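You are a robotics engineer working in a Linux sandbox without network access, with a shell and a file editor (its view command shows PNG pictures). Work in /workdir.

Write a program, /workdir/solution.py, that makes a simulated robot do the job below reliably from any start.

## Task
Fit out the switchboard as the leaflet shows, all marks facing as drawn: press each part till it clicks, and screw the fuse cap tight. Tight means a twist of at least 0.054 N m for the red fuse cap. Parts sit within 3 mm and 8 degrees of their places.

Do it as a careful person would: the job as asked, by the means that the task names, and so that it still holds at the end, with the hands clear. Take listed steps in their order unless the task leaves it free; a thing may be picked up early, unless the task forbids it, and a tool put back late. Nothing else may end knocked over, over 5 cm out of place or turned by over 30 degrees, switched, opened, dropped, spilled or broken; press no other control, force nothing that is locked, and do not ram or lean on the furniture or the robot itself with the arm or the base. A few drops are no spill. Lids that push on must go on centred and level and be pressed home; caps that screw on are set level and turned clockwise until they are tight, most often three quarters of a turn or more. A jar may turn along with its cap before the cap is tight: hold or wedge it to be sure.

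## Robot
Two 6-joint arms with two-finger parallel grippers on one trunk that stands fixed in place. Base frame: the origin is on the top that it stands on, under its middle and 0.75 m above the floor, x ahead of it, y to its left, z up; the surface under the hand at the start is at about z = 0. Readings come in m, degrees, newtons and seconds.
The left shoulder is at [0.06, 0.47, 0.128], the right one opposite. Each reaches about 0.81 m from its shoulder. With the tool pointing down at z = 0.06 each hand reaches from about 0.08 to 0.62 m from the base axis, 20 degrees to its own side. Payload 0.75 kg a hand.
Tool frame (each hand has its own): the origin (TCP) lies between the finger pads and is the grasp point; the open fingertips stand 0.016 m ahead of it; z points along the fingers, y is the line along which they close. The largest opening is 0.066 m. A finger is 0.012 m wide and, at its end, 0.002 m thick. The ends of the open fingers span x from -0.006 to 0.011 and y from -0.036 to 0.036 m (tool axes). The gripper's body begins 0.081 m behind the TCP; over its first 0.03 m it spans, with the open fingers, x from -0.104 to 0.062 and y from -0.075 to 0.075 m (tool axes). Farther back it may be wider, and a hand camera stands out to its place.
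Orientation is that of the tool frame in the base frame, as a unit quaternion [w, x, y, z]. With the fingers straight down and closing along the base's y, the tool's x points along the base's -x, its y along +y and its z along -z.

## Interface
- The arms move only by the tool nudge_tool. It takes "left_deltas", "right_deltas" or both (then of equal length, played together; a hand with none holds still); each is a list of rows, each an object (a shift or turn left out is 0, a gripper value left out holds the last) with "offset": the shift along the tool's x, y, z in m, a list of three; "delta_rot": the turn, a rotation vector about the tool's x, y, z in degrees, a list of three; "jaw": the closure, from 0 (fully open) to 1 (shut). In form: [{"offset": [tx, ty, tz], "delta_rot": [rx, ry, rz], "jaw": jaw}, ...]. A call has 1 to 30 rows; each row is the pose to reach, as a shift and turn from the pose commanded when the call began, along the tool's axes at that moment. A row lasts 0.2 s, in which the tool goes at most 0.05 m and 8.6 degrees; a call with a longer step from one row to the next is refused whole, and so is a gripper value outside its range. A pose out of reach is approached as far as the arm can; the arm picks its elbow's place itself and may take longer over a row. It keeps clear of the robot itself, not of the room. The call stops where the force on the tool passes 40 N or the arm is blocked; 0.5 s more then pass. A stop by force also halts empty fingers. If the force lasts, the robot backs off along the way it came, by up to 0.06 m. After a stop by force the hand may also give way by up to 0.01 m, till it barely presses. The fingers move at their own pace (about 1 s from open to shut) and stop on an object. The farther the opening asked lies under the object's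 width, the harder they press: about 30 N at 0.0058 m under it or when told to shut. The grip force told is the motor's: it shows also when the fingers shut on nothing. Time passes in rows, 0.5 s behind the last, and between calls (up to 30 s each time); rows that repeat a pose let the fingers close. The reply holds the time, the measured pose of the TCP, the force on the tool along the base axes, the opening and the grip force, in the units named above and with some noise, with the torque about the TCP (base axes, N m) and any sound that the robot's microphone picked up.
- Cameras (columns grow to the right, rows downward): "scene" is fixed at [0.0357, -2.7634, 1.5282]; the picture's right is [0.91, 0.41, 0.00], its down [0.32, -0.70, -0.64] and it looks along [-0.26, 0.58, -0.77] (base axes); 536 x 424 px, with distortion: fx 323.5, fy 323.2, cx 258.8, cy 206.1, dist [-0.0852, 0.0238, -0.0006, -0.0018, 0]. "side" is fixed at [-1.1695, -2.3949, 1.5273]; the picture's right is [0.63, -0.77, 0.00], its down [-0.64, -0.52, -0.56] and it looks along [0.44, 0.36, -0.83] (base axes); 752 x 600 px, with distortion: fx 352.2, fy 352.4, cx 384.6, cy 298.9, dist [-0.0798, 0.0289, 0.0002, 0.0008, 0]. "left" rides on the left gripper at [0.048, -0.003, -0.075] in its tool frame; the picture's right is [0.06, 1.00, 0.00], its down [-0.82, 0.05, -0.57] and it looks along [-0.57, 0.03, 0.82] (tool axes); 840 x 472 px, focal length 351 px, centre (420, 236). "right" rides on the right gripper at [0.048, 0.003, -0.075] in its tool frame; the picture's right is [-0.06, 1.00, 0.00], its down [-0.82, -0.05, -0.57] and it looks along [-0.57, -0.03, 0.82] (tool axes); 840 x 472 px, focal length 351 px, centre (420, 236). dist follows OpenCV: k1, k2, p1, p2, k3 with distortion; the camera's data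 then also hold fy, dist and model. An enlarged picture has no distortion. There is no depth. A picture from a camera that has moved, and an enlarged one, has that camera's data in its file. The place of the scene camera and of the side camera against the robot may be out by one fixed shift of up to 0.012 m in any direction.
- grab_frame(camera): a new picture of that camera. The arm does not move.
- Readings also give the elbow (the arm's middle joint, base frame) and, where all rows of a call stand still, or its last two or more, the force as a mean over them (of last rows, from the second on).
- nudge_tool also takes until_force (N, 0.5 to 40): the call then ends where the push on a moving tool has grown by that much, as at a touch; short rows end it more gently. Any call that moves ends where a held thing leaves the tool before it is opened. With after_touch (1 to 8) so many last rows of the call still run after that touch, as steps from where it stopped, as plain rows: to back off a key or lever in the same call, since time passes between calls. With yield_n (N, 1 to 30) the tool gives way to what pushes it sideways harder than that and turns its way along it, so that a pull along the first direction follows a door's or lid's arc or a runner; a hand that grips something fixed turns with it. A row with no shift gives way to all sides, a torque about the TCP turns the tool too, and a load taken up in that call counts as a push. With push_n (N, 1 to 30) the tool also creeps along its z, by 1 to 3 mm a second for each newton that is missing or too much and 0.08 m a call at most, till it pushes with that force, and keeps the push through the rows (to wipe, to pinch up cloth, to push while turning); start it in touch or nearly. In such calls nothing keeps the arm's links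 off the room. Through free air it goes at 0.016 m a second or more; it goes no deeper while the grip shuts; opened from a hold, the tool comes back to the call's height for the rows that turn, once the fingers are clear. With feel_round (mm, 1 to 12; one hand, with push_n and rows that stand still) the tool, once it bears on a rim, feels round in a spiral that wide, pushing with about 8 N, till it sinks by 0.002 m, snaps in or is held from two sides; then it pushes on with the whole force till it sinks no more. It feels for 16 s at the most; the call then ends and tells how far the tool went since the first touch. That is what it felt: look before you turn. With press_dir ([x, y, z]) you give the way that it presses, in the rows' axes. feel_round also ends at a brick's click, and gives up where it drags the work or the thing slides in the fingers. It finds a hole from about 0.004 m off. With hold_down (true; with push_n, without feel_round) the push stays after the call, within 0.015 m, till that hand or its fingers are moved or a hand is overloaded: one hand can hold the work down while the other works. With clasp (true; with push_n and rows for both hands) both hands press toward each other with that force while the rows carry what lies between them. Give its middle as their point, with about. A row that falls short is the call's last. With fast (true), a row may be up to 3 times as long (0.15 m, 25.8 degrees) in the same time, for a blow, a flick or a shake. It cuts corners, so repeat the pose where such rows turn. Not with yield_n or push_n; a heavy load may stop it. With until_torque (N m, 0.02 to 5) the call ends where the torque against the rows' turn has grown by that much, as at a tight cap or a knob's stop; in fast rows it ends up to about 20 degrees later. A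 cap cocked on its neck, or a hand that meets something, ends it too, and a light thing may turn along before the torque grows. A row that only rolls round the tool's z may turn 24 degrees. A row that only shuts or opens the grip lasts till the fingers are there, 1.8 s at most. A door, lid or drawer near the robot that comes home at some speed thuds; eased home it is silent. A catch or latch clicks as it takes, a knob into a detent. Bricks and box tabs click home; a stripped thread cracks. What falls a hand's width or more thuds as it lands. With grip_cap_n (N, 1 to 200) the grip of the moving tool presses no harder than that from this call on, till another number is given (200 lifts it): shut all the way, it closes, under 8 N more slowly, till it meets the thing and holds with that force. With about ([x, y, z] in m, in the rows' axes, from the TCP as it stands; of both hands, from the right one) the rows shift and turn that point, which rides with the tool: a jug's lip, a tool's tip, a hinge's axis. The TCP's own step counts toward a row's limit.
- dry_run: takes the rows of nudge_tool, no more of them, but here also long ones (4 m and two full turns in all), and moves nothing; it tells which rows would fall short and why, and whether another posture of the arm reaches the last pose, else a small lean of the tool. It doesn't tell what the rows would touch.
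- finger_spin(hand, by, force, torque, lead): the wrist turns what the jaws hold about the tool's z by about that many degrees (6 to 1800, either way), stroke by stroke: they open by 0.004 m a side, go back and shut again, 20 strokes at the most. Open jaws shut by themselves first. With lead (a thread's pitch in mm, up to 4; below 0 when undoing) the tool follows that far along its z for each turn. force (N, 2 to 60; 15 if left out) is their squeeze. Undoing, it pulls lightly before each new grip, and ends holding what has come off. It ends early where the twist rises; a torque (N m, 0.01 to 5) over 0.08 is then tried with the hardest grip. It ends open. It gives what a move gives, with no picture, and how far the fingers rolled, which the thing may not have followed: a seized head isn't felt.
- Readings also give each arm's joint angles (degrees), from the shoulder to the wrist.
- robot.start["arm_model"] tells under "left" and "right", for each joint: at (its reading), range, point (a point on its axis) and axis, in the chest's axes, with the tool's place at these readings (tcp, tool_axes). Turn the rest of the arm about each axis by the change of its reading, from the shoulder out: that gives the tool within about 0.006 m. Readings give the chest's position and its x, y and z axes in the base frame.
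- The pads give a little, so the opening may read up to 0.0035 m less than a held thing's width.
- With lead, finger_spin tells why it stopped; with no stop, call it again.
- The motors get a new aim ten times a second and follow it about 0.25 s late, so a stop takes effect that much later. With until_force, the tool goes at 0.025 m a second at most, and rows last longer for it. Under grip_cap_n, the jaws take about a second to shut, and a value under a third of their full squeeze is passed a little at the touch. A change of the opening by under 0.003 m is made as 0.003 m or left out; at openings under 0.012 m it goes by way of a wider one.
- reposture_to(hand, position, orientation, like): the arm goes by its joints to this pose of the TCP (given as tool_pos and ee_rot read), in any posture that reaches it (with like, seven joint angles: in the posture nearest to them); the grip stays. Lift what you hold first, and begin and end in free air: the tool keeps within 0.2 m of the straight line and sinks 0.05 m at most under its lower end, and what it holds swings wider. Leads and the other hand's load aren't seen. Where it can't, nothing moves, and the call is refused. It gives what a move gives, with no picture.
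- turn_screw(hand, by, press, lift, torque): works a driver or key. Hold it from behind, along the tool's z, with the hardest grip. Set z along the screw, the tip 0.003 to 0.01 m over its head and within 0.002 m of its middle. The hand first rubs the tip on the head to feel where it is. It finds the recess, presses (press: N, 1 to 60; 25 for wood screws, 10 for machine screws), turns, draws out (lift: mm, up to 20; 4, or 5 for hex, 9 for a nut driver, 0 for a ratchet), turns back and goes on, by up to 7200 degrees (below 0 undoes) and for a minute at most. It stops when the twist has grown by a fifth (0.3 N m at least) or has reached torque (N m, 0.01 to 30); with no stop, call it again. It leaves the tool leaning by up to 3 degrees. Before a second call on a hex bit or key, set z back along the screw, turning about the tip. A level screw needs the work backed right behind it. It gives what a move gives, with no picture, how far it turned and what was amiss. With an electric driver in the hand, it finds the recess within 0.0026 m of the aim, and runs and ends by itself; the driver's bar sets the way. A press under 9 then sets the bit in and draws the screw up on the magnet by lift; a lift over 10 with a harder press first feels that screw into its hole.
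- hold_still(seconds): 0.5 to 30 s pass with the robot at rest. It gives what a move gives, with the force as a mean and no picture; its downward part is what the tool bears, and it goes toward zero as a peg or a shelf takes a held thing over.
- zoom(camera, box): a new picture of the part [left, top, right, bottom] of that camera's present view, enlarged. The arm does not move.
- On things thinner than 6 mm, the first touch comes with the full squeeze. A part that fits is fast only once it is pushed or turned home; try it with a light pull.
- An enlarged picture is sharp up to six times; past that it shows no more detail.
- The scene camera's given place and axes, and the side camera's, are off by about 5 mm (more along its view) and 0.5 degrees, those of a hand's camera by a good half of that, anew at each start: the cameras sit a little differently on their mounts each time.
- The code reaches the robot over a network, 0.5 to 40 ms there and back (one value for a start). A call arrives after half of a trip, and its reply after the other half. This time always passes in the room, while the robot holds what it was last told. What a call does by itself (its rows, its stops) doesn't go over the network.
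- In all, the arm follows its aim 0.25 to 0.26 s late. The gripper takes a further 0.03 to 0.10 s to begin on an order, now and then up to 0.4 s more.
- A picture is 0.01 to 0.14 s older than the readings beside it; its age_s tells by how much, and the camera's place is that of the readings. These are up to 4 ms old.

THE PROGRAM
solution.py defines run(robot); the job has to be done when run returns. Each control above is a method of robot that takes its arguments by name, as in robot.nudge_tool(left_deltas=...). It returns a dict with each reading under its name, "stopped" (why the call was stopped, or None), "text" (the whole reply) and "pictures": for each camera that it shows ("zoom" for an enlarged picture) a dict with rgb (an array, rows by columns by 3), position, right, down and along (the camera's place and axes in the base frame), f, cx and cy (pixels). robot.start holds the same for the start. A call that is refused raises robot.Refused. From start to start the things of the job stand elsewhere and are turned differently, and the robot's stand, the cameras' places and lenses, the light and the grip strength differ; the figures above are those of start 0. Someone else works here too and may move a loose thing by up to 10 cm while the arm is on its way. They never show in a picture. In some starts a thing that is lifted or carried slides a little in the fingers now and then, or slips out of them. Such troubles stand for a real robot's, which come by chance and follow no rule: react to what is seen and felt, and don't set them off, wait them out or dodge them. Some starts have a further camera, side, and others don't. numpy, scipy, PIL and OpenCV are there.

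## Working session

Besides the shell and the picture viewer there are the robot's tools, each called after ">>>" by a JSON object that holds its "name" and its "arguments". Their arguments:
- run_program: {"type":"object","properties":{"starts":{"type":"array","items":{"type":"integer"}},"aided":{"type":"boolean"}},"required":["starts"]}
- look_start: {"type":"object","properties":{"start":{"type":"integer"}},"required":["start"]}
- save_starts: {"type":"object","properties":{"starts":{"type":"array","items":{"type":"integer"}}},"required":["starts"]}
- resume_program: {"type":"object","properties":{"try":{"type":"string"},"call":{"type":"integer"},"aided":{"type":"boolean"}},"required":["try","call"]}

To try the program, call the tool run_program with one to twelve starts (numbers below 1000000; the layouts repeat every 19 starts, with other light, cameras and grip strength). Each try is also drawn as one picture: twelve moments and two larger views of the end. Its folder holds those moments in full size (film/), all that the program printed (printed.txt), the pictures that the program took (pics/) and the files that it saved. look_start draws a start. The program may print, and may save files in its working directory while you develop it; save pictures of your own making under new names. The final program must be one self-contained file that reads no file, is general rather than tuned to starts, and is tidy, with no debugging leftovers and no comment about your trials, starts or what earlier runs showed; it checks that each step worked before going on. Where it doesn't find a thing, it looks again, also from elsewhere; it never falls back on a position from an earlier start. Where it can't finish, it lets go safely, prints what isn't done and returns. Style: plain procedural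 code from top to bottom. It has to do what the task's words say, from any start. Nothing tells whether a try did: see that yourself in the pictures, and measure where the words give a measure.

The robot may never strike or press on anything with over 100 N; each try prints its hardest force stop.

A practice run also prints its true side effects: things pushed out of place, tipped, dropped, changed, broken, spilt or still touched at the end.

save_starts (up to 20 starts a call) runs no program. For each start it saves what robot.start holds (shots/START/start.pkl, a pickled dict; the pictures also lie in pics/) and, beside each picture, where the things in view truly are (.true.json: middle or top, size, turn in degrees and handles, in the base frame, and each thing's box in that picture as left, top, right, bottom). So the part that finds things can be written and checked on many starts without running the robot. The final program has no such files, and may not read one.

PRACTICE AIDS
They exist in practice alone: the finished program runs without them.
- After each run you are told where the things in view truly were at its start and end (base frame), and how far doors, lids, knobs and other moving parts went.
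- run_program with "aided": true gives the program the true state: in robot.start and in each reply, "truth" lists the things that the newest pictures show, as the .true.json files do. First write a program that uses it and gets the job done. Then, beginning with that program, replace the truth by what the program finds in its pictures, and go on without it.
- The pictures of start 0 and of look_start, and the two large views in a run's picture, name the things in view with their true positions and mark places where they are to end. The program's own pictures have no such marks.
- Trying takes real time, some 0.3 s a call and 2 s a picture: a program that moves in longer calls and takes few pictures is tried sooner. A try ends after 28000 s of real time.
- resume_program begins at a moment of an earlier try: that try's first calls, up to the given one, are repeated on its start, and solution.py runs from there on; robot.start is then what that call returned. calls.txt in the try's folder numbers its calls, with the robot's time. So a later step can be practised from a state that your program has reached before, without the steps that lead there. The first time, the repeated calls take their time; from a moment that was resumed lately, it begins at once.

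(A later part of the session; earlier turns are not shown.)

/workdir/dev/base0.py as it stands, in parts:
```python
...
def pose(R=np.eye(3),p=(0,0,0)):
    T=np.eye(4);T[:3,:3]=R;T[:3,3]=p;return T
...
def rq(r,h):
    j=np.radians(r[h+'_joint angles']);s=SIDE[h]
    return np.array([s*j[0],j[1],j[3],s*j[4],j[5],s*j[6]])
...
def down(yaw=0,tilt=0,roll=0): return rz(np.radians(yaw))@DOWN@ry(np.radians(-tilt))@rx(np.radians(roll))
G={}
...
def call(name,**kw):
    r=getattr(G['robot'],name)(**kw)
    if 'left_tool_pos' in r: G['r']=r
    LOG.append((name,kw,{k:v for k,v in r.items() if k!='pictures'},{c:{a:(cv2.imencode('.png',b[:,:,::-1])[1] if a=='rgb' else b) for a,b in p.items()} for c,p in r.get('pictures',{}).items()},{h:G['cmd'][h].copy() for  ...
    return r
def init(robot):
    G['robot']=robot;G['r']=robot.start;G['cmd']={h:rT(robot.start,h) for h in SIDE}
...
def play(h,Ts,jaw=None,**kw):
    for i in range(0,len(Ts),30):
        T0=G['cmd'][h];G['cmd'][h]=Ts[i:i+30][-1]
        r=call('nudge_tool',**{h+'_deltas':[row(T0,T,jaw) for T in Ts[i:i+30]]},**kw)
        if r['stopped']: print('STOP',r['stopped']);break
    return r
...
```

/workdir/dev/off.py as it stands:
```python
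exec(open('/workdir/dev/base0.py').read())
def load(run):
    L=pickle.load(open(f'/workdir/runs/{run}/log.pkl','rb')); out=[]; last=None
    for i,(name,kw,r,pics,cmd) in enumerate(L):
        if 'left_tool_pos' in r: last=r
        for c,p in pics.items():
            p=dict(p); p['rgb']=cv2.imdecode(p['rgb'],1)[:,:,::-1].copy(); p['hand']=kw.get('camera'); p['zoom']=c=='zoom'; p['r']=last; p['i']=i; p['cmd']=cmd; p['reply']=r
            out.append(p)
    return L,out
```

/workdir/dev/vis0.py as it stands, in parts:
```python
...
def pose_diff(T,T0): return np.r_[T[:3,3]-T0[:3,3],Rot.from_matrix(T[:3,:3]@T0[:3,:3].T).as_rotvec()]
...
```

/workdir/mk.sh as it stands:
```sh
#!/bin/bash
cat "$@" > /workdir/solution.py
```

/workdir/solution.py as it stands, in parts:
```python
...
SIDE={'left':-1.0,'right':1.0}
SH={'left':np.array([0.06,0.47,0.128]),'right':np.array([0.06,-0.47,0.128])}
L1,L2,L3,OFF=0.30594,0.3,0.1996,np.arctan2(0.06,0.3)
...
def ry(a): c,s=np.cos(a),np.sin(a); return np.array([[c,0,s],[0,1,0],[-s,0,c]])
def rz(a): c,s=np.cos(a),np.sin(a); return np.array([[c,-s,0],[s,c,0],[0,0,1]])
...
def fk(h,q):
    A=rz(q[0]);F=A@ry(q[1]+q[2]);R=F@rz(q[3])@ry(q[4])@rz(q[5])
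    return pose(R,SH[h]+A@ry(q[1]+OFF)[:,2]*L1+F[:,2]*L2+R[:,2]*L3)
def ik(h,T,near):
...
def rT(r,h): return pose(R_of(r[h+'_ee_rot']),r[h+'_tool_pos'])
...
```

>>> {"name": "run_program", "arguments": {"starts": [0,1,2]}}

```text
start 0: the program ran to its end; ended at 246 s after 158 calls; force stops 0; side effects: none; picture: runs/007_start0/film.png
truly, at the start (base frame, m): ceramic fuse link middle [0.264, 0.185, 0.028], turned -90.0 degrees; white switch middle [0.483, -0.247, 0.023], turned -61.0 degrees; white switch middle [0.38, -0.336, 0.023], turned 68.0 degrees; white switch middle [0.456, -0.447, 0.018], turned -107.0 degrees; white switch middle [0.292, -0.426, 0.023], turned -15.0 degrees; white switch middle [0.417, -0.149, 0.023], turned 34.0 degrees; white switch middle [0.539, -0.312, 0.011], turned 2.0 degrees; fan regulator middle [0.479, 0.06, 0.032], turned -88.0 degrees; orange pilot lamp middle [0.208, -0.245, 0.023], turned -143.0 degrees; black fuse holder middle [0.53, -0.399, 0.017], turned 0.0 degrees; grey blank middle [0.316, -0.227, 0.023], turned 36.0 degrees; green bell push middle [0.188, -0.367, 0.018], turned -165.0 degrees; blue charging port middle [0.394, -0.231, 0.023], turned -176.0 degrees; red switch middle [0.352, -0.161, 0.023], turned 154.0 degrees; three-pin outlet middle [0.462, -0.01, 0.027], turned 155.0 degrees; gold cover frame middle [0.394, 0.295, 0.03], turned -90.0 degrees
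truly, at the end (base frame, m): ceramic fuse link middle [0.264, 0.185, 0.028], turned -90.0 degrees; white switch middle [0.483, -0.247, 0.023], turned -61.0 degrees; white switch middle [0.38, -0.336, 0.023], turned 68.0 degrees; white switch middle [0.456, -0.447, 0.018], turned -107.0 degrees; white switch middle [0.292, -0.426, 0.023], turned -15.0 degrees; white switch middle [0.417, -0.149, 0.023], turned 34.0 degrees; white switch middle [0.539, -0.312, 0.011], turned 2.0 degrees; fan regulator middle [0.479, 0.06, 0.032], turned -88.0 degrees; orange pilot lamp middle [0.208, -0.245, 0.023], turned -143.0 degrees; black fuse holder middle [0.53, -0.399, 0.017], turned 0.0 degrees; grey blank middle [0.316, -0.227, 0.023], turned 36.0 degrees; green bell push middle [0.188, -0.367, 0.018], turned -165.0 degrees; blue charging port middle [0.394, -0.231, 0.023], turned -176.0 degrees; red switch middle [0.352, -0.161, 0.023], turned 154.0 degrees; three-pin outlet middle [0.462, -0.01, 0.027], turned 155.0 degrees; gold cover frame middle [0.394, 0.295, 0.03], turned -90.0 degrees

start 1: the program ran to its end; ended at 244 s after 158 calls; force stops 0; side effects: none; picture: runs/007_start1/film.png
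truly, at the start (base frame, m): ceramic fuse link middle [0.264, 0.185, 0.028], turned -90.0 degrees; white switch middle [0.491, -0.291, 0.023], turned 6.0 degrees; white switch middle [0.208, -0.249, 0.023], turned -41.0 degrees; white switch middle [0.262, -0.146, 0.023], turned -62.0 degrees; white switch middle [0.55, -0.381, 0.015], turned -1.0 degrees; white switch middle [0.483, -0.018, 0.023], turned -177.0 degrees; fan regulator middle [0.459, 0.113, 0.032], turned -34.0 degrees; orange pilot lamp middle [0.314, -0.232, 0.023], turned -136.0 degrees; grey blank middle [0.291, -0.348, 0.023], turned 91.0 degrees; green bell push middle [0.322, -0.404, 0.023], turned -38.0 degrees; blue charging port middle [0.395, -0.429, 0.023], turned -157.0 degrees; red switch middle [0.338, -0.153, 0.023], turned -37.0 degrees; three-pin outlet middle [0.466, -0.089, 0.027], turned 18.0 degrees; gold cover frame middle [0.394, 0.295, 0.03], turned -90.0 degrees; teak switchboard case middle [0.334, 0.01, 0.034], turned -90.0 degrees; switchboard job board middle [0.359, 0.01, 0.016], turned -90.0 degrees
truly, at the end (base frame, m): ceramic fuse link middle [0.264, 0.185, 0.028], turned -90.0 degrees; white switch middle [0.491, -0.291, 0.023], turned 6.0 degrees; white switch middle [0.208, -0.249, 0.023], turned -41.0 degrees; white switch middle [0.262, -0.146, 0.023], turned -62.0 degrees; white switch middle [0.55, -0.381, 0.015], turned -1.0 degrees; white switch middle [0.483, -0.018, 0.023], turned -177.0 degrees; fan regulator middle [0.459, 0.113, 0.032], turned -34.0 degrees; orange pilot lamp middle [0.314, -0.232, 0.023], turned -136.0 degrees; black fuse holder middle [0.469, -0.37, 0.023], turned -56.0 degrees; grey blank middle [0.291, -0.348, 0.023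], turned 91.0 degrees; green bell push middle [0.322, -0.404, 0.023], turned -38.0 degrees; blue charging port middle [0.395, -0.429, 0.023], turned -157.0 degrees; red switch middle [0.338, -0.153, 0.023], turned -37.0 degrees; three-pin outlet middle [0.466, -0.089, 0.027], turned 18.0 degrees; gold cover frame middle [0.394, 0.295, 0.03], turned -90.0 degrees; teak switchboard case middle [0.334, 0.01, 0.034], turned -90.0 degrees

start 2: the program ran to its end; ended at 249 s after 158 calls; force stops 0; side effects: none; picture: runs/007_start2/film.png
truly, at the start (base frame, m): ceramic fuse link middle [0.264, 0.285, 0.028], turned -90.0 degrees; white switch middle [0.365, -0.233, 0.023], turned 22.0 degrees; white switch middle [0.19, -0.308, 0.018], turned 180.0 degrees; white switch middle [0.277, -0.326, 0.023], turned 73.0 degrees; white switch middle [0.219, -0.048, 0.023], turned 81.0 degrees; white switch middle [0.482, -0.063, 0.023], turned 173.0 degrees; white switch middle [0.333, -0.315, 0.023], turned -25.0 degrees; fan regulator middle [0.472, 0.214, 0.032], turned 14.0 degrees; orange pilot lamp middle [0.48, -0.325, 0.023], turned 62.0 degrees; black fuse holder middle [0.217, -0.106, 0.023], turned -127.0 degrees; grey blank middle [0.413, -0.321, 0.023], turned 34.0 degrees; green bell push middle [0.523, -0.205, 0.02], turned -11.0 degrees; blue charging port middle [0.279, -0.13, 0.023], turned -88.0 degrees; red switch middle [0.359, -0.08, 0.029], turned 89.0 degrees; three-pin outlet middle [0.471, 0.014, 0.027], turned -169.0 degrees; gold cover frame middle [0.394, 0.395, 0.03], turned -90.0 degrees
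truly, at the end (base frame, m): ceramic fuse link middle [0.264, 0.285, 0.028], turned -90.0 degrees; white switch middle [0.365, -0.233, 0.023], turned 22.0 degrees; white switch middle [0.19, -0.308, 0.018], turned 180.0 degrees; white switch middle [0.277, -0.326, 0.023], turned 73.0 degrees; white switch middle [0.219, -0.048, 0.023], turned 81.0 degrees; white switch middle [0.482, -0.063, 0.023], turned 173.0 degrees; white switch middle [0.333, -0.315, 0.023], turned -25.0 degrees; fan regulator middle [0.472, 0.214, 0.032], turned 14.0 degrees; orange pilot lamp middle [0.48, -0.325, 0.023], turned 62.0 degrees; black fuse holder middle [0.217, -0.106, 0.023], turned -127.0 degrees; grey blank middle [0.413, -0.321, 0.023], turned 34.0 degrees; green bell push middle [0.523, -0.205, 0.02], turned -11.0 degrees; blue charging port middle [0.279, -0.13, 0.023], turned -88.0 degrees; red switch middle [0.359, -0.08, 0.029], turned 89.0 degrees; three-pin outlet middle [0.471, 0.014, 0.027], turned -169.0 degrees; gold cover frame middle [0.394, 0.395, 0.03], turned -90.0 degrees
```

```bash
cd /workdir; ls runs
```

```text
002_start0
003_start0
004_start0
005_start0
007_start0
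007_start1
007_start2
```

```bash
cd /workdir; ls -l --time-style=full-iso runs/007*/id.pkl runs/007*/solution.py | cut -c30-; cat > dev/t5.py <<'E'
exec(open('/workdir/dev/off.py').read())
def gfeat(h,q):
    T=fk(h,q);A=rz(q[0]);F=A@ry(q[1]+q[2]);W=F@rz(q[3]);ax=np.array([A[:,2],A[:,1],A[:,1],F[:,2],W[:,1],T[:3,2]])
    e=SH[h]+A@ry(q[1]+OFF)[:,2]*L1;w=e+F[:,2]*L2;P=np.array([SH[h],SH[h],e,w,w,w])
    ms=[(1,0.79,P[1]+(P[2]-P[1])*0.68),(2,0.74,P[2]+(P[3]-P[2])*0.62),(5,0.75,P[3]+T[:3,:3]@[-0.01,0,0.075])]
    return np.array([sum(ax[j]@np.cross(c-P[j],[0,0,-9.81*m]) for l,m,c in ms if l>=j) for j in range(6)])
for s in range(3):
    D=pickle.load(open(f'runs/007_start{s}/id.pkl','rb'))
    for h in SIDE:
        d=[x for x in D if x[0]==h]
        q0=np.array([ik(h,rT(x[1],h),x[3]) for x in d]);q1=np.array([ik(h,rT(x[5],h),x[3]) for x in d]);dd=np.array([x[2] for x in d]);pu=np.array([x[3] for x in d]);g=np.array([gfeat(h,q) for q in q1])
        line=f'{s} {h[0]} '
        for j in range(6):
            mv=np.degrees(q1[:,j]-q0[:,j]);sg=np.sign(dd[:,j]);ok=mv*sg>0.15;e=np.degrees(pu[:,j]-q1[:,j])
            X=np.c_[np.ones(len(d)),-g[:,j],sg,sg*abs(g[:,j]),mv];co=np.linalg.solve(X[ok].T@X[ok]+np.diag([0.1,0.01,0,0.3,0]),X[ok].T@e[ok]);r=(e-X@co)[ok]
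            print(line,j,ok.sum(),co.round(3),'res',r.std().round(3),'g',g[:,j].min().round(1),g[:,j].max().round(1))
        if s==0 and h=='left':
            for j in(1,2):
                print([(round(a,1),round(b,2)) for a,b in zip(np.degrees(dd[:24,j]).tolist(),np.degrees(q1-q0)[:24,j].tolist())])
E
python3 dev/t5.py
```

```text
24 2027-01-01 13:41:14.528590571 +0000 runs/007_start0/id.pkl
16 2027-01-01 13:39:03.606642433 +0000 runs/007_start0/solution.py
07 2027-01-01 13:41:11.136487325 +0000 runs/007_start1/id.pkl
16 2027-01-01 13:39:02.522282833 +0000 runs/007_start1/solution.py
35 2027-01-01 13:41:17.422864301 +0000 runs/007_start2/id.pkl
16 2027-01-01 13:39:04.308710471 +0000 runs/007_start2/solution.py
0 l  0 52 [ 0.023  0.     0.235  0.    -0.038] res 0.144 g 0.0 0.0
0 l  1 63 [-0.225  0.125  0.486  0.028 -0.059] res 0.191 g 4.2 8.4
0 l  2 68 [ 0.199  0.224  0.263  0.044 -0.088] res 0.294 g 2.8 3.7
0 l  3 57 [-0.081  0.867  0.064 -0.024  0.042] res 0.104 g -0.4 0.1
0 l  4 61 [0.036 0.446 0.055 0.083 0.026] res 0.188 g -0.2 0.3
0 l  5 60 [ 0.012  0.301  0.197 -0.002  0.05 ] res 0.15 g -0.0 0.0
[(-0.4, -0.61), (-0.1, -0.55), (-0.2, -0.4), (0.2, 0.25), (-0.1, -0.12), (-0.4, -0.47), (-0.1, -0.08), (-1.0, -0.54), (-2.0, -1.66), (0.2, 0.16), (1.0, 0.87), (1.0, 1.02), (2.0, 2.02), (-0.4, -0.41), (-0.1, -0.39), (-1.0, -1.49), (-0.4, -0.42), (2.0, 1.9), (-1.0, -1.82), (0.2, -0.01), (1.0, 0.53), (-1.0, -1.06), (-0.1, -0.29), (-0.2, -0.36)]
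[(1.0, 1.26), (-2.0, -1.89), (-0.4, -0.88), (1.0, 0.65), (-1.0, -1.26), (1.0, 1.19), (0.4, 0.61), (-0.4, -1.04), (-1.0, -1.48), (1.0, 1.36), (1.0, 1.37), (-0.4, -0.24), (-0.1, -0.39), (-0.4, 0.2), (-0.1, 0.35), (1.0, 2.18), (-0.2, -0.58), (-2.0, -2.49), (-2.0, -1.08), (2.0, 3.09), (-2.0, -1.85), (0.2, 0.65), (-0.2, -0.05), (-0.2, 0.11)]
0 r  0 51 [-0.013  0.     0.411  0.    -0.118] res 0.134 g 0.0 0.0
0 r  1 64 [-0.155  0.143  0.067  0.087  0.013] res 0.231 g 4.2 8.3
0 r  2 59 [ 0.08   0.158  0.504 -0.016 -0.061] res 0.299 g 3.0 3.6
0 r  3 66 [0.02  0.801 0.081 0.056 0.046] res 0.096 g -0.1 0.4
0 r  4 60 [ 0.033  0.353  0.185  0.086 -0.083] res 0.278 g -0.2 0.3
0 r  5 66 [ 0.04  -0.778  0.261  0.009 -0.029] res 0.165 g -0.0 0.0
1 l  0 46 [ 0.033  0.     0.295  0.    -0.041] res 0.104 g 0.0 0.0
1 l  1 60 [-0.059  0.158  0.085  0.079  0.029] res 0.166 g 4.2 8.4
1 l  2 60 [ 0.476  0.282  0.332  0.053 -0.053] res 0.229 g 2.8 3.7
1 l  3 59 [-0.013  0.781  0.107  0.084 -0.033] res 0.111 g -0.4 0.1
1 l  4 61 [-0.009  0.428  0.102  0.062 -0.013] res 0.167 g -0.2 0.3
1 l  5 61 [ 0.037  0.074  0.22   0.007 -0.017] res 0.146 g -0.0 0.0
1 r  0 52 [ 0.005  0.     0.361  0.    -0.078] res 0.127 g 0.0 0.0
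1 r  1 62 [-0.026  0.152  0.298  0.039  0.033] res 0.125 g 4.2 8.3
1 r  2 56 [ 0.546  0.326  0.225  0.071 -0.045] res 0.21 g 3.0 3.6
1 r  3 60 [-0.01   0.834  0.002  0.177  0.063] res 0.123 g -0.1 0.4
1 r  4 68 [ 0.015  0.481  0.138  0.167 -0.036] res 0.187 g -0.2 0.3
1 r  5 66 [ 0.029 -0.244  0.214  0.01   0.027] res 0.178 g -0.0 0.0
2 l  0 46 [-0.013  0.     0.242  0.    -0.043] res 0.095 g 0.0 0.0
2 l  1 59 [-0.033  0.156  0.129  0.069  0.023] res 0.107 g 4.2 8.4
2 l  2 67 [ 0.219  0.215  0.596 -0.048 -0.007] res 0.141 g 2.8 3.7
2 l  3 57 [-0.016  0.614  0.095  0.078  0.005] res 0.108 g -0.4 0.1
2 l  4 59 [-0.021  0.645  0.199  0.148 -0.064] res 0.158 g -0.2 0.3
2 l  5 59 [ 0.009  0.053  0.217  0.    -0.002] res 0.103 g -0.0 0.0
2 r  0 63 [-0.001  0.     0.277  0.    -0.046] res 0.091 g 0.0 0.0
2 r  1 60 [-0.071  0.152  0.205  0.061  0.003] res 0.122 g 4.2 8.3
2 r  2 67 [ 0.376  0.258  0.466 -0.022 -0.014] res 0.147 g 3.0 3.6
2 r  3 63 [0.012 0.808 0.079 0.186 0.007] res 0.127 g -0.1 0.4
2 r  4 62 [ 0.036  0.311  0.131  0.284 -0.031] res 0.154 g -0.2 0.3
2 r  5 65 [ 0.02  -0.128  0.29   0.002 -0.011] res 0.148 g -0.0 0.0
```

```bash
cd /workdir; cat > dev/t6.py <<'E'
exec(open('/workdir/dev/off.py').read())
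D=pickle.load(open(f'runs/007_start0/id.pkl','rb'))
for x in D[72:72+26]:
    h=x[0];q0=rq(x[1],h);q1=rq(x[5],h);qi=ik(h,rT(x[5],h),x[3])
    f=lambda a:' '.join('%5.2f'%v for v in np.degrees(a))
    print('want',f(x[2][[0,1,2,4]]),'| got',f((q1-q0)[[0,1,2,4]]),'| pulse-q',f((x[3]-q1)[[0,1,2,4]]),'| ik-q',f((qi-q1)[[0,1,2,4]]),'dt %.1f'%(x[5]['time_s']-x[1]['time_s']))
E
python3 dev/t6.py
```

```text
want  2.00  1.00  2.00 -0.10 | got  2.00  1.00  2.00 -0.10 | pulse-q  0.17 -0.54  0.14 -0.26 | ik-q  0.01 -0.16  0.17 -0.13 dt 1.6
want -2.00 -2.00 -2.00 -0.40 | got -2.10 -2.60 -1.40 -0.80 | pulse-q -0.14 -1.45 -1.48  0.07 | ik-q -0.01 -0.13  0.15 -0.04 dt 1.5
want  2.00  0.20 -2.00  0.10 | got  2.00  0.20 -2.10  0.00 | pulse-q  0.24 -0.62 -0.80  0.26 | ik-q -0.00 -0.02  0.09 -0.02 dt 1.5
want -0.40 -0.40 -0.10  0.40 | got -0.20 -0.40  0.00  0.40 | pulse-q -0.45 -1.91 -1.06  0.18 | ik-q  0.01 -0.06  0.08 -0.07 dt 1.5
want -1.00  0.40  0.20 -0.10 | got -0.90  0.30  0.30 -0.40 | pulse-q -0.34 -0.45  0.03  0.03 | ik-q -0.03 -0.01  0.09  0.08 dt 1.6
want -2.00  2.00  0.40 -2.00 | got -2.10  1.60  1.30 -2.20 | pulse-q -0.18 -0.10 -0.76  0.08 | ik-q -0.02 -0.04  0.09  0.08 dt 1.6
want  2.00  0.20 -1.00  2.00 | got  2.00  0.10 -0.80  2.10 | pulse-q  0.23 -0.43 -1.16  0.18 | ik-q -0.01 -0.23  0.28 -0.20 dt 1.5
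want  0.40 -0.20  0.10 -0.40 | got  0.40 -0.90  0.80 -0.80 | pulse-q  0.24 -1.43 -0.37 -0.00 | ik-q  0.06 -0.04  0.14 -0.06 dt 1.5
want -2.00 -0.40 -2.00  1.00 | got -2.10 -0.60 -1.90  1.00 | pulse-q -0.09 -1.73 -1.01  0.14 | ik-q  0.01 -0.09  0.11 -0.04 dt 1.5
want -0.40  1.00  0.10  1.00 | got -0.40  0.70  0.70  1.00 | pulse-q -0.24 -0.28 -0.44  0.16 | ik-q  0.02 -0.03  0.09 -0.05 dt 1.5
want  2.00 -0.40 -0.40 -0.10 | got  2.10 -0.30 -0.60 -0.10 | pulse-q  0.17 -2.02 -0.76 -0.25 | ik-q  0.01 -0.09  0.09  0.02 dt 1.6
want -0.40 -0.10  0.40 -0.10 | got -0.60 -0.20  0.40  0.20 | pulse-q -0.04 -1.88  0.14 -0.48 | ik-q  0.06 -0.11  0.23 -0.21 dt 1.5
want -0.20 -2.00 -0.10 -0.10 | got -0.10 -2.20  0.40 -0.80 | pulse-q -0.35 -2.13 -1.24  0.37 | ik-q  0.05 -0.18  0.30 -0.11 dt 1.5
want  0.20  0.10 -1.00 -0.20 | got  0.00  0.00 -0.90 -0.60 | pulse-q  0.50 -0.79 -0.85  0.09 | ik-q  0.02 -0.21  0.35 -0.09 dt 1.5
want -0.40  0.10 -0.20  2.00 | got -0.20  0.00  0.10  1.90 | pulse-q -0.43 -0.82 -1.00  0.21 | ik-q  0.06 -0.17  0.26 -0.18 dt 1.6
want  0.20  2.00 -1.00  0.10 | got  0.00  0.80  0.00 -0.30 | pulse-q  0.51  0.31 -1.79  0.42 | ik-q  0.05 -0.07  0.14 -0.14 dt 1.6
want  0.10  1.00 -0.10 -2.00 | got  0.10  0.70 -0.10 -2.30 | pulse-q  0.30 -0.49 -0.91 -0.04 | ik-q -0.04 -0.06  0.17 -0.08 dt 1.5
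want  1.00  0.40 -2.00  0.20 | got  0.70  0.50 -2.60  0.40 | pulse-q  0.51 -0.87 -0.28 -0.08 | ik-q  0.07 -0.03  0.02  0.06 dt 1.5
want  2.00 -2.00  1.00  0.40 | got  2.10 -1.60  0.10  1.60 | pulse-q  0.22 -2.54  0.97 -0.94 | ik-q -0.01 -0.06  0.02  0.02 dt 1.5
want -0.10  0.10  0.40 -0.10 | got -0.10  0.00  0.00  0.40 | pulse-q -0.26 -0.67  0.47 -0.68 | ik-q -0.01 -0.04  0.06  0.05 dt 1.6
want -0.20  0.10  0.10 -1.00 | got -0.10  0.30 -0.60 -0.10 | pulse-q -0.36 -0.95  0.81 -1.05 | ik-q  0.03 -0.07  0.08 -0.07 dt 1.5
want -0.40  0.10  2.00  2.00 | got -0.40  0.50  1.10  2.80 | pulse-q -0.22 -1.19  1.03 -0.67 | ik-q -0.03 -0.17  0.25 -0.21 dt 1.5
want -2.00 -2.00  0.20 -0.10 | got -2.20 -1.90  0.40 -0.20 | pulse-q -0.08 -2.39  0.10 -0.31 | ik-q  0.01 -0.11  0.15 -0.04 dt 1.5
want  0.20  0.10  2.00 -2.00 | got  0.10  0.20  2.00 -2.00 | pulse-q  0.36 -0.92  0.20 -0.24 | ik-q  0.00 -0.16  0.28 -0.15 dt 1.5
want -0.40 -0.40  0.40 -0.10 | got -0.30 -0.50  0.50 -0.40 | pulse-q -0.28 -1.36  0.13  0.04 | ik-q -0.03 -0.12  0.19 -0.14 dt 1.5
want  0.20 -0.20 -0.40  2.00 | got  0.10 -0.30 -0.50  1.80 | pulse-q  0.32 -1.39 -0.76  0.26 | ik-q  0.03 -0.15  0.12 -0.11 dt 1.5
```

```bash
cd /workdir; cat > dev/t6.py <<'E'
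exec(open('/workdir/dev/off.py').read())
def jac(h,q):
    T=fk(h,q);A=rz(q[0]);F=A@ry(q[1]+q[2]);W=F@rz(q[3]);ax=np.array([A[:,2],A[:,1],A[:,1],F[:,2],W[:,1],T[:3,2]])
    e=SH[h]+A@ry(q[1]+OFF)[:,2]*L1;w=e+F[:,2]*L2;P=np.array([SH[h],SH[h],e,w,w,w])
    return np.c_[np.cross(ax,T[:3,3]-P),ax].T
K=np.array([43,265,227,10.4,37,10.4])
D=pickle.load(open(f'runs/007_start0/id.pkl','rb'))
for x in D[72:72+26]:
    h=x[0];q0=rq(x[1],h);q1=rq(x[5],h);r=x[5]
    tau=jac(h,q1).T@np.r_[r[h+'_ft_force'],r[h+'_moment']]
    f=lambda a:' '.join('%5.2f'%v for v in np.degrees(a)[[0,1,2,4]])
    print('miss',f(q1-q0-x[2]),'| rest-q',f(x[4]-q1),'| tau/K',f(tau/K),'| sum',f(x[4]-q1+tau/K),'q',np.degrees(q1)[[1,2,4]])
print(D[80][5]['text'][-250:])
E
python3 dev/t6.py
```

```text
miss  0.00  0.00  0.00  0.00 | rest-q -0.08 -1.24 -0.41 -0.06 | tau/K  0.34  0.19  0.35  0.91 | sum  0.27 -1.05 -0.06  0.85 q [22.6 82.7 79.4]
miss -0.10 -0.60  0.60 -0.40 | rest-q  0.11 -0.75 -0.93  0.27 | tau/K  0.05 -0.04  0.17  0.96 | sum  0.15 -0.78 -0.76  1.22 q [20.  81.3 78.6]
miss -0.00  0.00 -0.10 -0.10 | rest-q -0.01 -1.32 -0.25  0.06 | tau/K  0.31 -0.10 -0.39 -1.40 | sum  0.31 -1.42 -0.64 -1.35 q [20.2 79.2 78.6]
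miss  0.20  0.00  0.10  0.00 | rest-q -0.20 -1.21 -0.51 -0.02 | tau/K  0.29  0.03  0.08  0.27 | sum  0.09 -1.18 -0.44  0.25 q [19.8 79.2 79. ]
miss  0.10 -0.10  0.10 -0.30 | rest-q -0.09 -1.15 -0.52  0.23 | tau/K -0.34 -0.06 -0.39 -1.68 | sum -0.43 -1.21 -0.92 -1.46 q [20.1 79.5 78.6]
miss -0.10 -0.40  0.90 -0.20 | rest-q  0.07 -0.80 -1.31  0.28 | tau/K  0.08  0.06  0.18  0.53 | sum  0.15 -0.74 -1.13  0.81 q [21.7 80.8 76.4]
miss -0.00 -0.10  0.20  0.10 | rest-q -0.02 -1.13 -0.61 -0.02 | tau/K -0.45  0.06  0.04 -0.02 | sum -0.48 -1.07 -0.57 -0.04 q [21.8 80.  78.5]
miss  0.00 -0.70  0.70 -0.40 | rest-q -0.01 -0.73 -0.92  0.20 | tau/K  0.09  0.08  0.17  0.46 | sum  0.08 -0.64 -0.75  0.65 q [20.9 80.8 77.7]
miss -0.10 -0.20  0.10  0.00 | rest-q  0.16 -1.03 -0.46 -0.06 | tau/K -0.10 -0.06 -0.18 -0.62 | sum  0.06 -1.09 -0.64 -0.68 q [20.3 78.9 78.7]
miss  0.00 -0.30  0.60  0.00 | rest-q  0.01 -0.98 -0.99 -0.04 | tau/K -0.00  0.12  0.07 -0.02 | sum  0.01 -0.86 -0.92 -0.06 q [21.  79.6 79.7]
miss  0.10  0.10 -0.20 -0.00 | rest-q -0.08 -1.32 -0.21 -0.05 | tau/K  0.49  0.01 -0.09 -0.41 | sum  0.41 -1.31 -0.30 -0.46 q [20.7 79.  79.6]
miss -0.20 -0.10  0.00  0.30 | rest-q  0.21 -1.18 -0.41 -0.28 | tau/K  0.32  0.20  0.30  0.60 | sum  0.53 -0.98 -0.10  0.32 q [20.5 79.4 79.8]
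miss  0.10 -0.20  0.50 -0.70 | rest-q -0.10 -1.43 -0.69  0.57 | tau/K  0.37 -0.13 -0.43 -2.14 | sum  0.28 -1.56 -1.12 -1.57 q [37.4 51.7 87.6]
miss -0.20 -0.10  0.10 -0.40 | rest-q  0.25 -1.49 -0.30  0.29 | tau/K  0.03 -0.16 -0.40 -1.84 | sum  0.28 -1.66 -0.70 -1.55 q [37.4 50.8 87. ]
miss  0.20 -0.10  0.30 -0.10 | rest-q -0.18 -1.52 -0.45  0.01 | tau/K  1.69 -0.17 -0.57 -2.81 | sum  1.51 -1.70 -1.02 -2.80 q [37.4 50.9 88.9]
miss -0.20 -1.20  1.00 -0.40 | rest-q  0.26 -0.39 -1.24  0.22 | tau/K -0.34  0.02  0.20  1.23 | sum -0.08 -0.36 -1.04  1.46 q [38.2 50.9 88.6]
miss  0.00 -0.30 -0.00 -0.30 | rest-q  0.05 -1.19 -0.36  0.16 | tau/K -0.07  0.00 -0.10 -0.62 | sum -0.02 -1.18 -0.46 -0.46 q [38.9 50.8 86.3]
miss -0.30  0.10 -0.60  0.20 | rest-q  0.26 -1.57  0.27 -0.28 | tau/K  0.37 -0.18 -0.41 -1.91 | sum  0.63 -1.75 -0.13 -2.19 q [39.4 48.2 86.7]
miss  0.10  0.40 -0.90  1.20 | rest-q -0.03 -1.84  0.42 -1.14 | tau/K  0.81  0.17  0.33  1.40 | sum  0.77 -1.67  0.75  0.26 q [37.8 48.3 88.3]
miss  0.00 -0.10 -0.40  0.50 | rest-q -0.01 -1.37 -0.08 -0.48 | tau/K -0.50  0.08  0.05  0.04 | sum -0.51 -1.30 -0.03 -0.44 q [37.8 48.3 88.7]
miss  0.10  0.20 -0.70  0.90 | rest-q -0.11 -1.65  0.26 -0.85 | tau/K  0.08  0.28  0.52  2.20 | sum -0.02 -1.37  0.78  1.35 q [38.1 47.7 88.6]
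miss -0.00  0.40 -0.90  0.80 | rest-q  0.03 -1.89  0.48 -0.87 | tau/K -0.70  0.09  0.37  1.92 | sum -0.67 -1.79  0.85  1.05 q [38.6 48.8 91.4]
miss -0.20  0.10  0.20 -0.10 | rest-q  0.17 -1.69 -0.45 -0.11 | tau/K -0.94  0.14  0.29  1.20 | sum -0.77 -1.55 -0.16  1.09 q [36.7 49.2 91.2]
miss -0.10  0.10 -0.00 -0.00 | rest-q  0.11 -1.62 -0.35 -0.04 | tau/K  0.03  0.08  0.15  0.57 | sum  0.14 -1.55 -0.20  0.53 q [36.9 51.2 89.2]
miss  0.10 -0.10  0.10 -0.30 | rest-q -0.03 -0.66 -0.42  0.24 | tau/K  0.18  0.03  0.03 -0.10 | sum  0.15 -0.63 -0.40  0.13 q [  2.2 115.4  89.6]
miss -0.10 -0.10 -0.10 -0.20 | rest-q  0.07 -0.69 -0.21  0.06 | tau/K  0.01  0.04  0.03 -0.02 | sum  0.08 -0.64 -0.19  0.04 q [  1.9 114.9  91.4]
es: [52.9, 20.3, 0.0, 78.9, 1.1, 78.7, -27.1]
right_elbow: [0.1558, -0.342, 0.389]
right joints allow a turn about the tool's z of: [200.0, -140.0]
chest position: [-0.0, 0.0001, 0.1278]
chest axes: [[1.0, 0.0, 0.0], [0.0, 1.0, 0.0], [0.0, 0.0, 1.0]]
```

```bash
cd /workdir; cat > dev/t6.py <<'E'
exec(open('/workdir/dev/off.py').read());exec(open('/workdir/dev/vis0.py').read())
for s in (0,2):
  D=pickle.load(open(f'runs/007_start{s}/id.pkl','rb'));prev=None
  for x in D[72:72+24]:
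    h=x[0];q0=ik(h,rT(x[1],h),x[3]);T1=rT(x[5],h);Tw=fk(h,q0+x[2]);A=rz(q0[0])
    f=lambda d:' '.join('%5.1f'%v for v in np.r_[A.T@d[:3]*1e3,np.degrees(A.T@d[3:])[1]])
    print('miss',f(pose_diff(T1,Tw)),'| want',f(pose_diff(Tw,rT(x[1],h))),'| pulse',f(pose_diff(fk(h,x[3]),fk(h,x[4]))))
  print()
E
python3 dev/t6.py
```

```text
miss  -0.1   0.6   0.4  -0.1 | want  -9.9  22.3 -17.5   3.0 | pulse  -2.2   2.4  -8.1   1.1
miss  -1.6  -0.9   1.6  -0.3 | want  11.0 -19.3  25.4  -4.4 | pulse   2.8  -2.6   8.5  -1.4
miss   1.0   0.2  -0.0  -0.1 | want   8.1  16.8   8.8  -1.7 | pulse   1.8   2.6  -2.7   0.3
miss  -0.2   1.8  -0.2   0.0 | want  -1.1  -6.6   3.7  -0.1 | pulse   1.1  -2.5   8.6  -1.0
miss  -0.0   0.6  -0.1  -0.1 | want  -0.5  -7.4  -4.3   0.5 | pulse  -1.4  -1.5  -8.5   1.0
miss  -3.4  -1.4  -1.2   0.3 | want   5.0 -16.6 -18.1   0.4 | pulse  -1.8  -2.5  -8.6   1.1
miss  -1.2   0.5   0.4  -0.1 | want  -2.8  19.5   3.5   1.2 | pulse   1.7   2.6  -2.8   0.3
miss  -1.6   0.2   1.2  -0.2 | want   0.9   6.6   1.2  -0.5 | pulse  -1.9   2.5   2.8  -0.4
miss  -0.5  -1.5   1.6  -0.2 | want   5.2 -19.6  13.5  -1.4 | pulse   1.1  -2.6   8.6  -1.0
miss  -2.6   0.1  -1.1   0.3 | want  -3.7  -2.9  -8.6   2.1 | pulse  -2.9  -1.5  -8.5   1.5
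miss   0.6   1.0   0.7  -0.1 | want   1.6  19.4   5.4  -0.9 | pulse   2.5   2.6   8.7  -1.5
miss  -0.9  -1.5   0.2   0.1 | want  -1.4 -10.1  -1.4   0.2 | pulse  -1.9  -2.5   2.7  -0.3
miss   0.8   1.1  -1.0  -0.4 | want   0.5  -2.6  19.5  -2.5 | pulse   1.8  -2.9   9.8  -1.5
miss   0.7  -1.0   0.3  -0.3 | want   4.1  -4.9   5.9  -1.5 | pulse   2.9   1.9  -3.4  -0.1
miss   0.1   2.4  -0.6  -0.1 | want  -6.6  -3.1  -0.4   2.3 | pulse   1.2  -1.9  -3.7   0.4
miss  -1.9  -1.9   5.7  -0.5 | want   3.4   8.7 -14.7   1.2 | pulse   1.4   2.9  -3.8   0.4
miss   0.7  -0.8   2.6  -0.5 | want   7.4   0.7  -8.6  -1.4 | pulse   2.8   1.9  -3.5  -0.1
miss   1.2  -2.0   2.8  -0.2 | want   6.5   8.3   7.4  -1.1 | pulse   1.4   1.9  -3.7   0.4
miss  -1.1   0.2   1.1   0.7 | want  -4.4  22.7  13.0  -0.9 | pulse  -2.8   2.8   3.4   0.0
miss  -0.7   0.5   2.5   0.1 | want  -0.9  -0.6  -3.2   0.7 | pulse  -0.7  -1.9  -9.8   1.1
miss  -0.5   1.6   1.9   0.3 | want   3.1  -3.3  -1.0  -0.9 | pulse  -0.7  -2.9  -9.7   1.0
miss   0.1  -0.4   1.0   0.3 | want -13.4  -4.1 -12.2   4.1 | pulse  -2.3  -2.8  -9.5   1.5
miss  -0.6  -1.6  -2.1   0.3 | want  -2.1 -11.8  16.8  -2.0 | pulse  -1.6  -1.8   3.5  -0.4
miss  -0.1  -1.0  -1.2   0.1 | want   0.7   1.2 -11.3   0.1 | pulse  -0.6   1.8  -9.5   1.0

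miss   0.2   0.6  -0.1  -0.1 | want  -9.9  22.3 -17.6   3.0 | pulse  -2.2   2.4  -8.1   1.1
miss   0.8  -2.3   1.5  -0.3 | want  11.0 -19.3  25.5  -4.4 | pulse   2.8  -2.6   8.6  -1.4
miss  -0.1  -0.3   0.4   0.1 | want   8.1  16.9   8.9  -1.7 | pulse   1.8   2.6  -2.8   0.3
miss   1.0   1.0   1.1  -0.2 | want  -1.1  -6.6   3.7  -0.1 | pulse   1.1  -2.6   8.6  -1.0
miss  -0.1   1.0   0.1  -0.1 | want  -0.7  -7.4   2.2  -0.3 | pulse  -2.0  -1.5   2.7  -0.4
miss  -2.0  -1.8  -0.3   0.2 | want   5.3 -16.7 -18.1   0.4 | pulse  -1.7  -2.5  -8.7   1.1
miss  -0.0   0.7   0.8  -0.0 | want  -2.9  19.6   3.5   1.2 | pulse   1.7   2.6  -2.8   0.3
miss  -1.2  -0.9   0.2   0.1 | want   0.9   6.7   1.2  -0.5 | pulse  -1.9   2.5   2.8  -0.4
miss   1.0  -1.9   1.4  -0.3 | want   4.8 -19.8  13.7  -1.4 | pulse   0.9  -2.6   8.7  -1.0
miss  -1.4   0.3  -0.0   0.3 | want   3.3   3.6  -8.6   0.1 | pulse  -1.4   2.6  -8.7   1.1
miss  -0.2   0.8   0.1   0.0 | want  -1.9  19.8   1.3  -0.1 | pulse  -2.0   2.5   2.8  -0.4
miss  -1.0   0.0  -0.1   0.0 | want  -1.4 -10.1  -1.4   0.2 | pulse  -1.9  -2.5   2.8  -0.3
miss   1.1  -0.8   2.0  -0.3 | want   0.5  -2.6  19.5  -2.5 | pulse   1.8  -2.9   9.8  -1.5
miss  -0.7   0.7  -1.0   0.2 | want  -2.5  -5.0  -3.1   0.3 | pulse  -1.2   1.8   3.7  -0.4
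miss  -1.4   0.4   1.8   0.2 | want  -6.6  -3.0  -0.2   2.3 | pulse   1.1  -1.8  -3.7   0.4
miss  -0.7  -0.2   2.9  -0.4 | want   3.0   8.7  22.7  -3.0 | pulse   1.7   2.9   9.6  -1.4
miss   1.2  -1.3   3.1  -0.5 | want   7.9   0.6  -8.3  -1.4 | pulse   3.0   1.9  -3.4  -0.1
miss   0.5  -0.3  -0.1   0.0 | want   6.1   8.2   7.5  -1.1 | pulse   1.6   1.9  -3.6   0.4
miss  -0.9   1.4  -0.0   0.1 | want  -0.1  22.6 -25.1   2.9 | pulse  -0.7   2.9  -9.8   1.1
miss  -0.6   1.0  -1.5   0.3 | want  -1.0  -0.6  -3.2   0.1 | pulse  -0.9  -1.9  -9.7   1.0
miss   0.9   0.7   0.4  -0.2 | want   3.7  -3.3   1.9  -1.0 | pulse   1.8  -2.9  10.0  -1.4
miss  -0.4   1.2   1.1   0.0 | want -13.9  -4.1 -12.0   4.1 | pulse  -2.6  -2.8  -9.4   1.5
miss   1.1  -0.4   1.3  -0.5 | want  -0.9 -25.6  20.9  -2.3 | pulse   1.6  -2.9   9.8  -1.5
miss   0.6  -0.3   2.2  -0.4 | want  -0.5   2.6   9.4   0.1 | pulse   1.6   2.9  -3.7   0.3
```

```bash
cd /workdir; cat > dev/e5.py <<'E'
def quat(R): q=Rot.from_matrix(R).as_quat();return [float(q[3]),float(q[0]),float(q[1]),float(q[2])]
def rep(h,T):
    G['cmd'][h]=T
    return call('reposture_to',hand=h,position=[float(x) for x in T[:3,3]],orientation=quat(T[:3,:3]))
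def run(robot):
    init(robot);h='right';T=pose(down(80,0),[0.33,-0.1,0.13]);rep(h,T);q0=ik(h,T,np.zeros(6));out={}
    f0=np.radians([0.25,0.7,0.55,0.15,0.2,0.3])
    def rec(k,q,r): out.setdefault(k,[]).append((q.copy(),rq(r,h),ik(h,rT(r,h),q0),r[h+'_tool_pos']))
    for name,d in (('sh',[0,1,0,0,0,0]),('el',[0,0,1,0,0,0]),('wr',[0,0,0,0,1,0]),('mix',[0,1,-1,0,1,0])):
        d=np.radians(d)
        play(h,[fk(h,q0-3*d)]*3);play(h,[fk(h,q0)]*3)
        for k in range(14):
            q=q0+0.1*k*d;rec(name,q,play(h,[fk(h,q)]*2))
    rng=np.random.default_rng(0)
    for k in range(14):
        q=q0+np.radians(rng.normal(0,0.3,6))
        rec('dither',q,play(h,[fk(h,q+f0*a*(-1)**i) for i,a in enumerate(np.linspace(2.2,0.6,10))]+[fk(h,q)]))
    for k in range(14):
        q=q0+np.radians(rng.normal(0,0.3,6))
        rec('dither2',q,play(h,[fk(h,q+f0*a*(-1)**(i//2)) for i,a in enumerate(np.repeat(np.linspace(1.6,0.6,8),2))]+[fk(h,q)]))
    for k in range(14):
        q=q0+np.radians(rng.normal(0,0.3,6))
        rec('side',q,play(h,[fk(h,q-3*f0)]*2+[fk(h,q-f0),fk(h,q)]+[fk(h,q+f0)]*3+[fk(h,q)]))
    pickle.dump(out,open('id.pkl','wb'))
E
./mk.sh dev/base0.py dev/e5.py; cat > dev/t7.py <<'E'
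exec(open('/workdir/dev/off.py').read())
import glob
D=pickle.load(open(sorted(glob.glob('runs/*_start0/id.pkl'))[-1],'rb'))
for k,v in D.items():
    qc,qr,qi,p=map(np.array,zip(*v));print(k)
    if k in('sh','el','wr','mix'):
        for j in(1,2,4): print('  ',j,' '.join('%5.2f'%x for x in np.degrees((qr+qi)/2-qc[0])[:,j]))
        print('   z',' '.join('%5.1f'%x for x in (p[:,2]-p[0,2])*1e3))
    else:
        e=np.degrees(qr-qc);print('  ',e.mean(0),e.std(0));e=(p-[fk('right',q)[:3,3] for q in qc])*1e3;print('  ',e.mean(0),e.std(0))
E
```

```text
(no output)
```

>>> {"name": "run_program", "arguments": {"starts": [0]}}

```text
start 0: the program ran to its end; ended at 185 s after 107 calls; force stops 0; side effects: none; picture: runs/008_start0/film.png
truly, at the start (base frame, m): ceramic fuse link middle [0.264, 0.185, 0.028], turned -90.0 degrees; white switch middle [0.483, -0.247, 0.023], turned -61.0 degrees; white switch middle [0.38, -0.336, 0.023], turned 68.0 degrees; white switch middle [0.456, -0.447, 0.018], turned -107.0 degrees; white switch middle [0.292, -0.426, 0.023], turned -15.0 degrees; white switch middle [0.417, -0.149, 0.023], turned 34.0 degrees; white switch middle [0.539, -0.312, 0.011], turned 2.0 degrees; fan regulator middle [0.479, 0.06, 0.032], turned -88.0 degrees; orange pilot lamp middle [0.208, -0.245, 0.023], turned -143.0 degrees; black fuse holder middle [0.53, -0.399, 0.017], turned 0.0 degrees; grey blank middle [0.316, -0.227, 0.023], turned 36.0 degrees; green bell push middle [0.188, -0.367, 0.018], turned -165.0 degrees; blue charging port middle [0.394, -0.231, 0.023], turned -176.0 degrees; red switch middle [0.352, -0.161, 0.023], turned 154.0 degrees; three-pin outlet middle [0.462, -0.01, 0.027],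 turned 155.0 degrees; gold cover frame middle [0.394, 0.295, 0.03], turned -90.0 degrees
truly, at the end (base frame, m): ceramic fuse link middle [0.264, 0.185, 0.028], turned -90.0 degrees; white switch middle [0.483, -0.247, 0.023], turned -61.0 degrees; white switch middle [0.38, -0.336, 0.023], turned 68.0 degrees; white switch middle [0.456, -0.447, 0.018], turned -107.0 degrees; white switch middle [0.292, -0.426, 0.023], turned -15.0 degrees; white switch middle [0.417, -0.149, 0.023], turned 34.0 degrees; white switch middle [0.539, -0.312, 0.011], turned 2.0 degrees; fan regulator middle [0.479, 0.06, 0.032], turned -88.0 degrees; orange pilot lamp middle [0.208, -0.245, 0.023], turned -143.0 degrees; black fuse holder middle [0.53, -0.399, 0.017], turned 0.0 degrees; grey blank middle [0.316, -0.227, 0.023], turned 36.0 degrees; green bell push middle [0.188, -0.367, 0.018], turned -165.0 degrees; blue charging port middle [0.394, -0.231, 0.023], turned -176.0 degrees; red switch middle [0.352, -0.161, 0.023], turned 154.0 degrees; three-pin outlet middle [0.462, -0.01, 0.027], turned 155.0 degrees; gold cover frame middle [0.394, 0.295, 0.03], turned -90.0 degrees
```

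```bash
cd /workdir; python3 dev/t7.py
```

```text
sh
   1  0.69  0.84  0.95  0.92  0.96  0.98  0.98  1.04  1.34  1.40  1.55  1.55  1.75  1.71
   2  0.07  0.08  0.11  0.13  0.09  0.29  0.32  0.41  0.48  0.48  0.42  0.44  0.42  0.50
   4  0.34  0.23  0.39  0.19  0.03 -0.07 -0.26 -0.48  0.14  0.13 -0.18 -0.20 -0.27 -0.47
   z   0.0  -0.9  -2.3  -2.0  -2.3  -3.5  -3.9  -4.5  -7.5  -7.6  -8.6  -8.8 -10.2 -10.4
el
   1  1.57  1.59  1.53  1.57  1.57  1.47  1.50  1.46  1.46  1.46  1.46  1.38  1.36  1.33
   2  0.31  0.28  0.36  0.52  0.78  1.26  1.46  1.50  1.50  1.47  1.48  1.52  1.90  1.93
   4  0.23  0.10 -0.00 -0.24 -0.34 -0.60 -0.63 -0.52 -0.51 -0.26 -0.27 -0.39 -0.59 -0.12
   z   0.0   0.1   0.1  -1.0  -2.2  -4.1  -5.1  -5.0  -4.9  -4.6  -4.6  -4.6  -6.1  -5.9
wr
   1  1.33  1.33  1.28  1.28  1.27  1.28  1.29  1.28  1.28  1.26  1.23  1.23  1.25  1.25
   2  0.51  0.50  0.50  0.52  0.51  0.50  0.48  0.48  0.48  0.50  0.44  0.42  0.39  0.50
   4 -0.20 -0.19 -0.18  0.49  0.50  0.51  0.54  0.55  0.55  0.54  1.27  1.28  1.25  1.14
   z   0.0   0.1   0.2   0.1   0.2   0.3   0.4   0.5   0.5   0.5   1.3   1.4   1.5   0.9
mix
   1  0.41  0.41  0.44  0.59  0.65  0.66  0.67  0.96  1.15  1.17  1.28  1.34  1.35  1.36
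   2  1.09  1.04  0.99  0.71  0.72  0.69  0.69  0.44  0.23  0.16  0.11  0.08  0.06  0.05
   4 -0.17 -0.04  0.00  0.03  0.17  0.14  0.13  0.66  0.68  0.69  0.75  0.76  0.77  0.77
   z   0.0   0.8   0.9   0.6   0.4   0.5   0.4  -0.9  -1.2  -1.2  -1.7  -1.6  -1.6  -1.6
dither
   [ 0.2233  1.139   0.526  -0.2809 -0.1301  0.1889] [0.0922 0.1458 0.2344 0.0604 0.2413 0.161 ]
   [ -2.1087  -1.4066 -11.6571] [1.2293 0.7863 1.7409]
dither2
   [ 0.2114  1.0221  0.6113 -0.2783 -0.2521  0.1935] [0.1536 0.1782 0.2086 0.0753 0.2269 0.1389]
   [ -1.9668  -1.4324 -11.0252] [1.1057 0.9079 1.4736]
side
   [ 0.0979  1.1062  0.6374 -0.2143  0.0422  0.2435] [0.0911 0.2364 0.247  0.0891 0.2355 0.1161]
   [ -2.1339  -2.7279 -11.9871] [0.8549 1.0824 1.1625]
```

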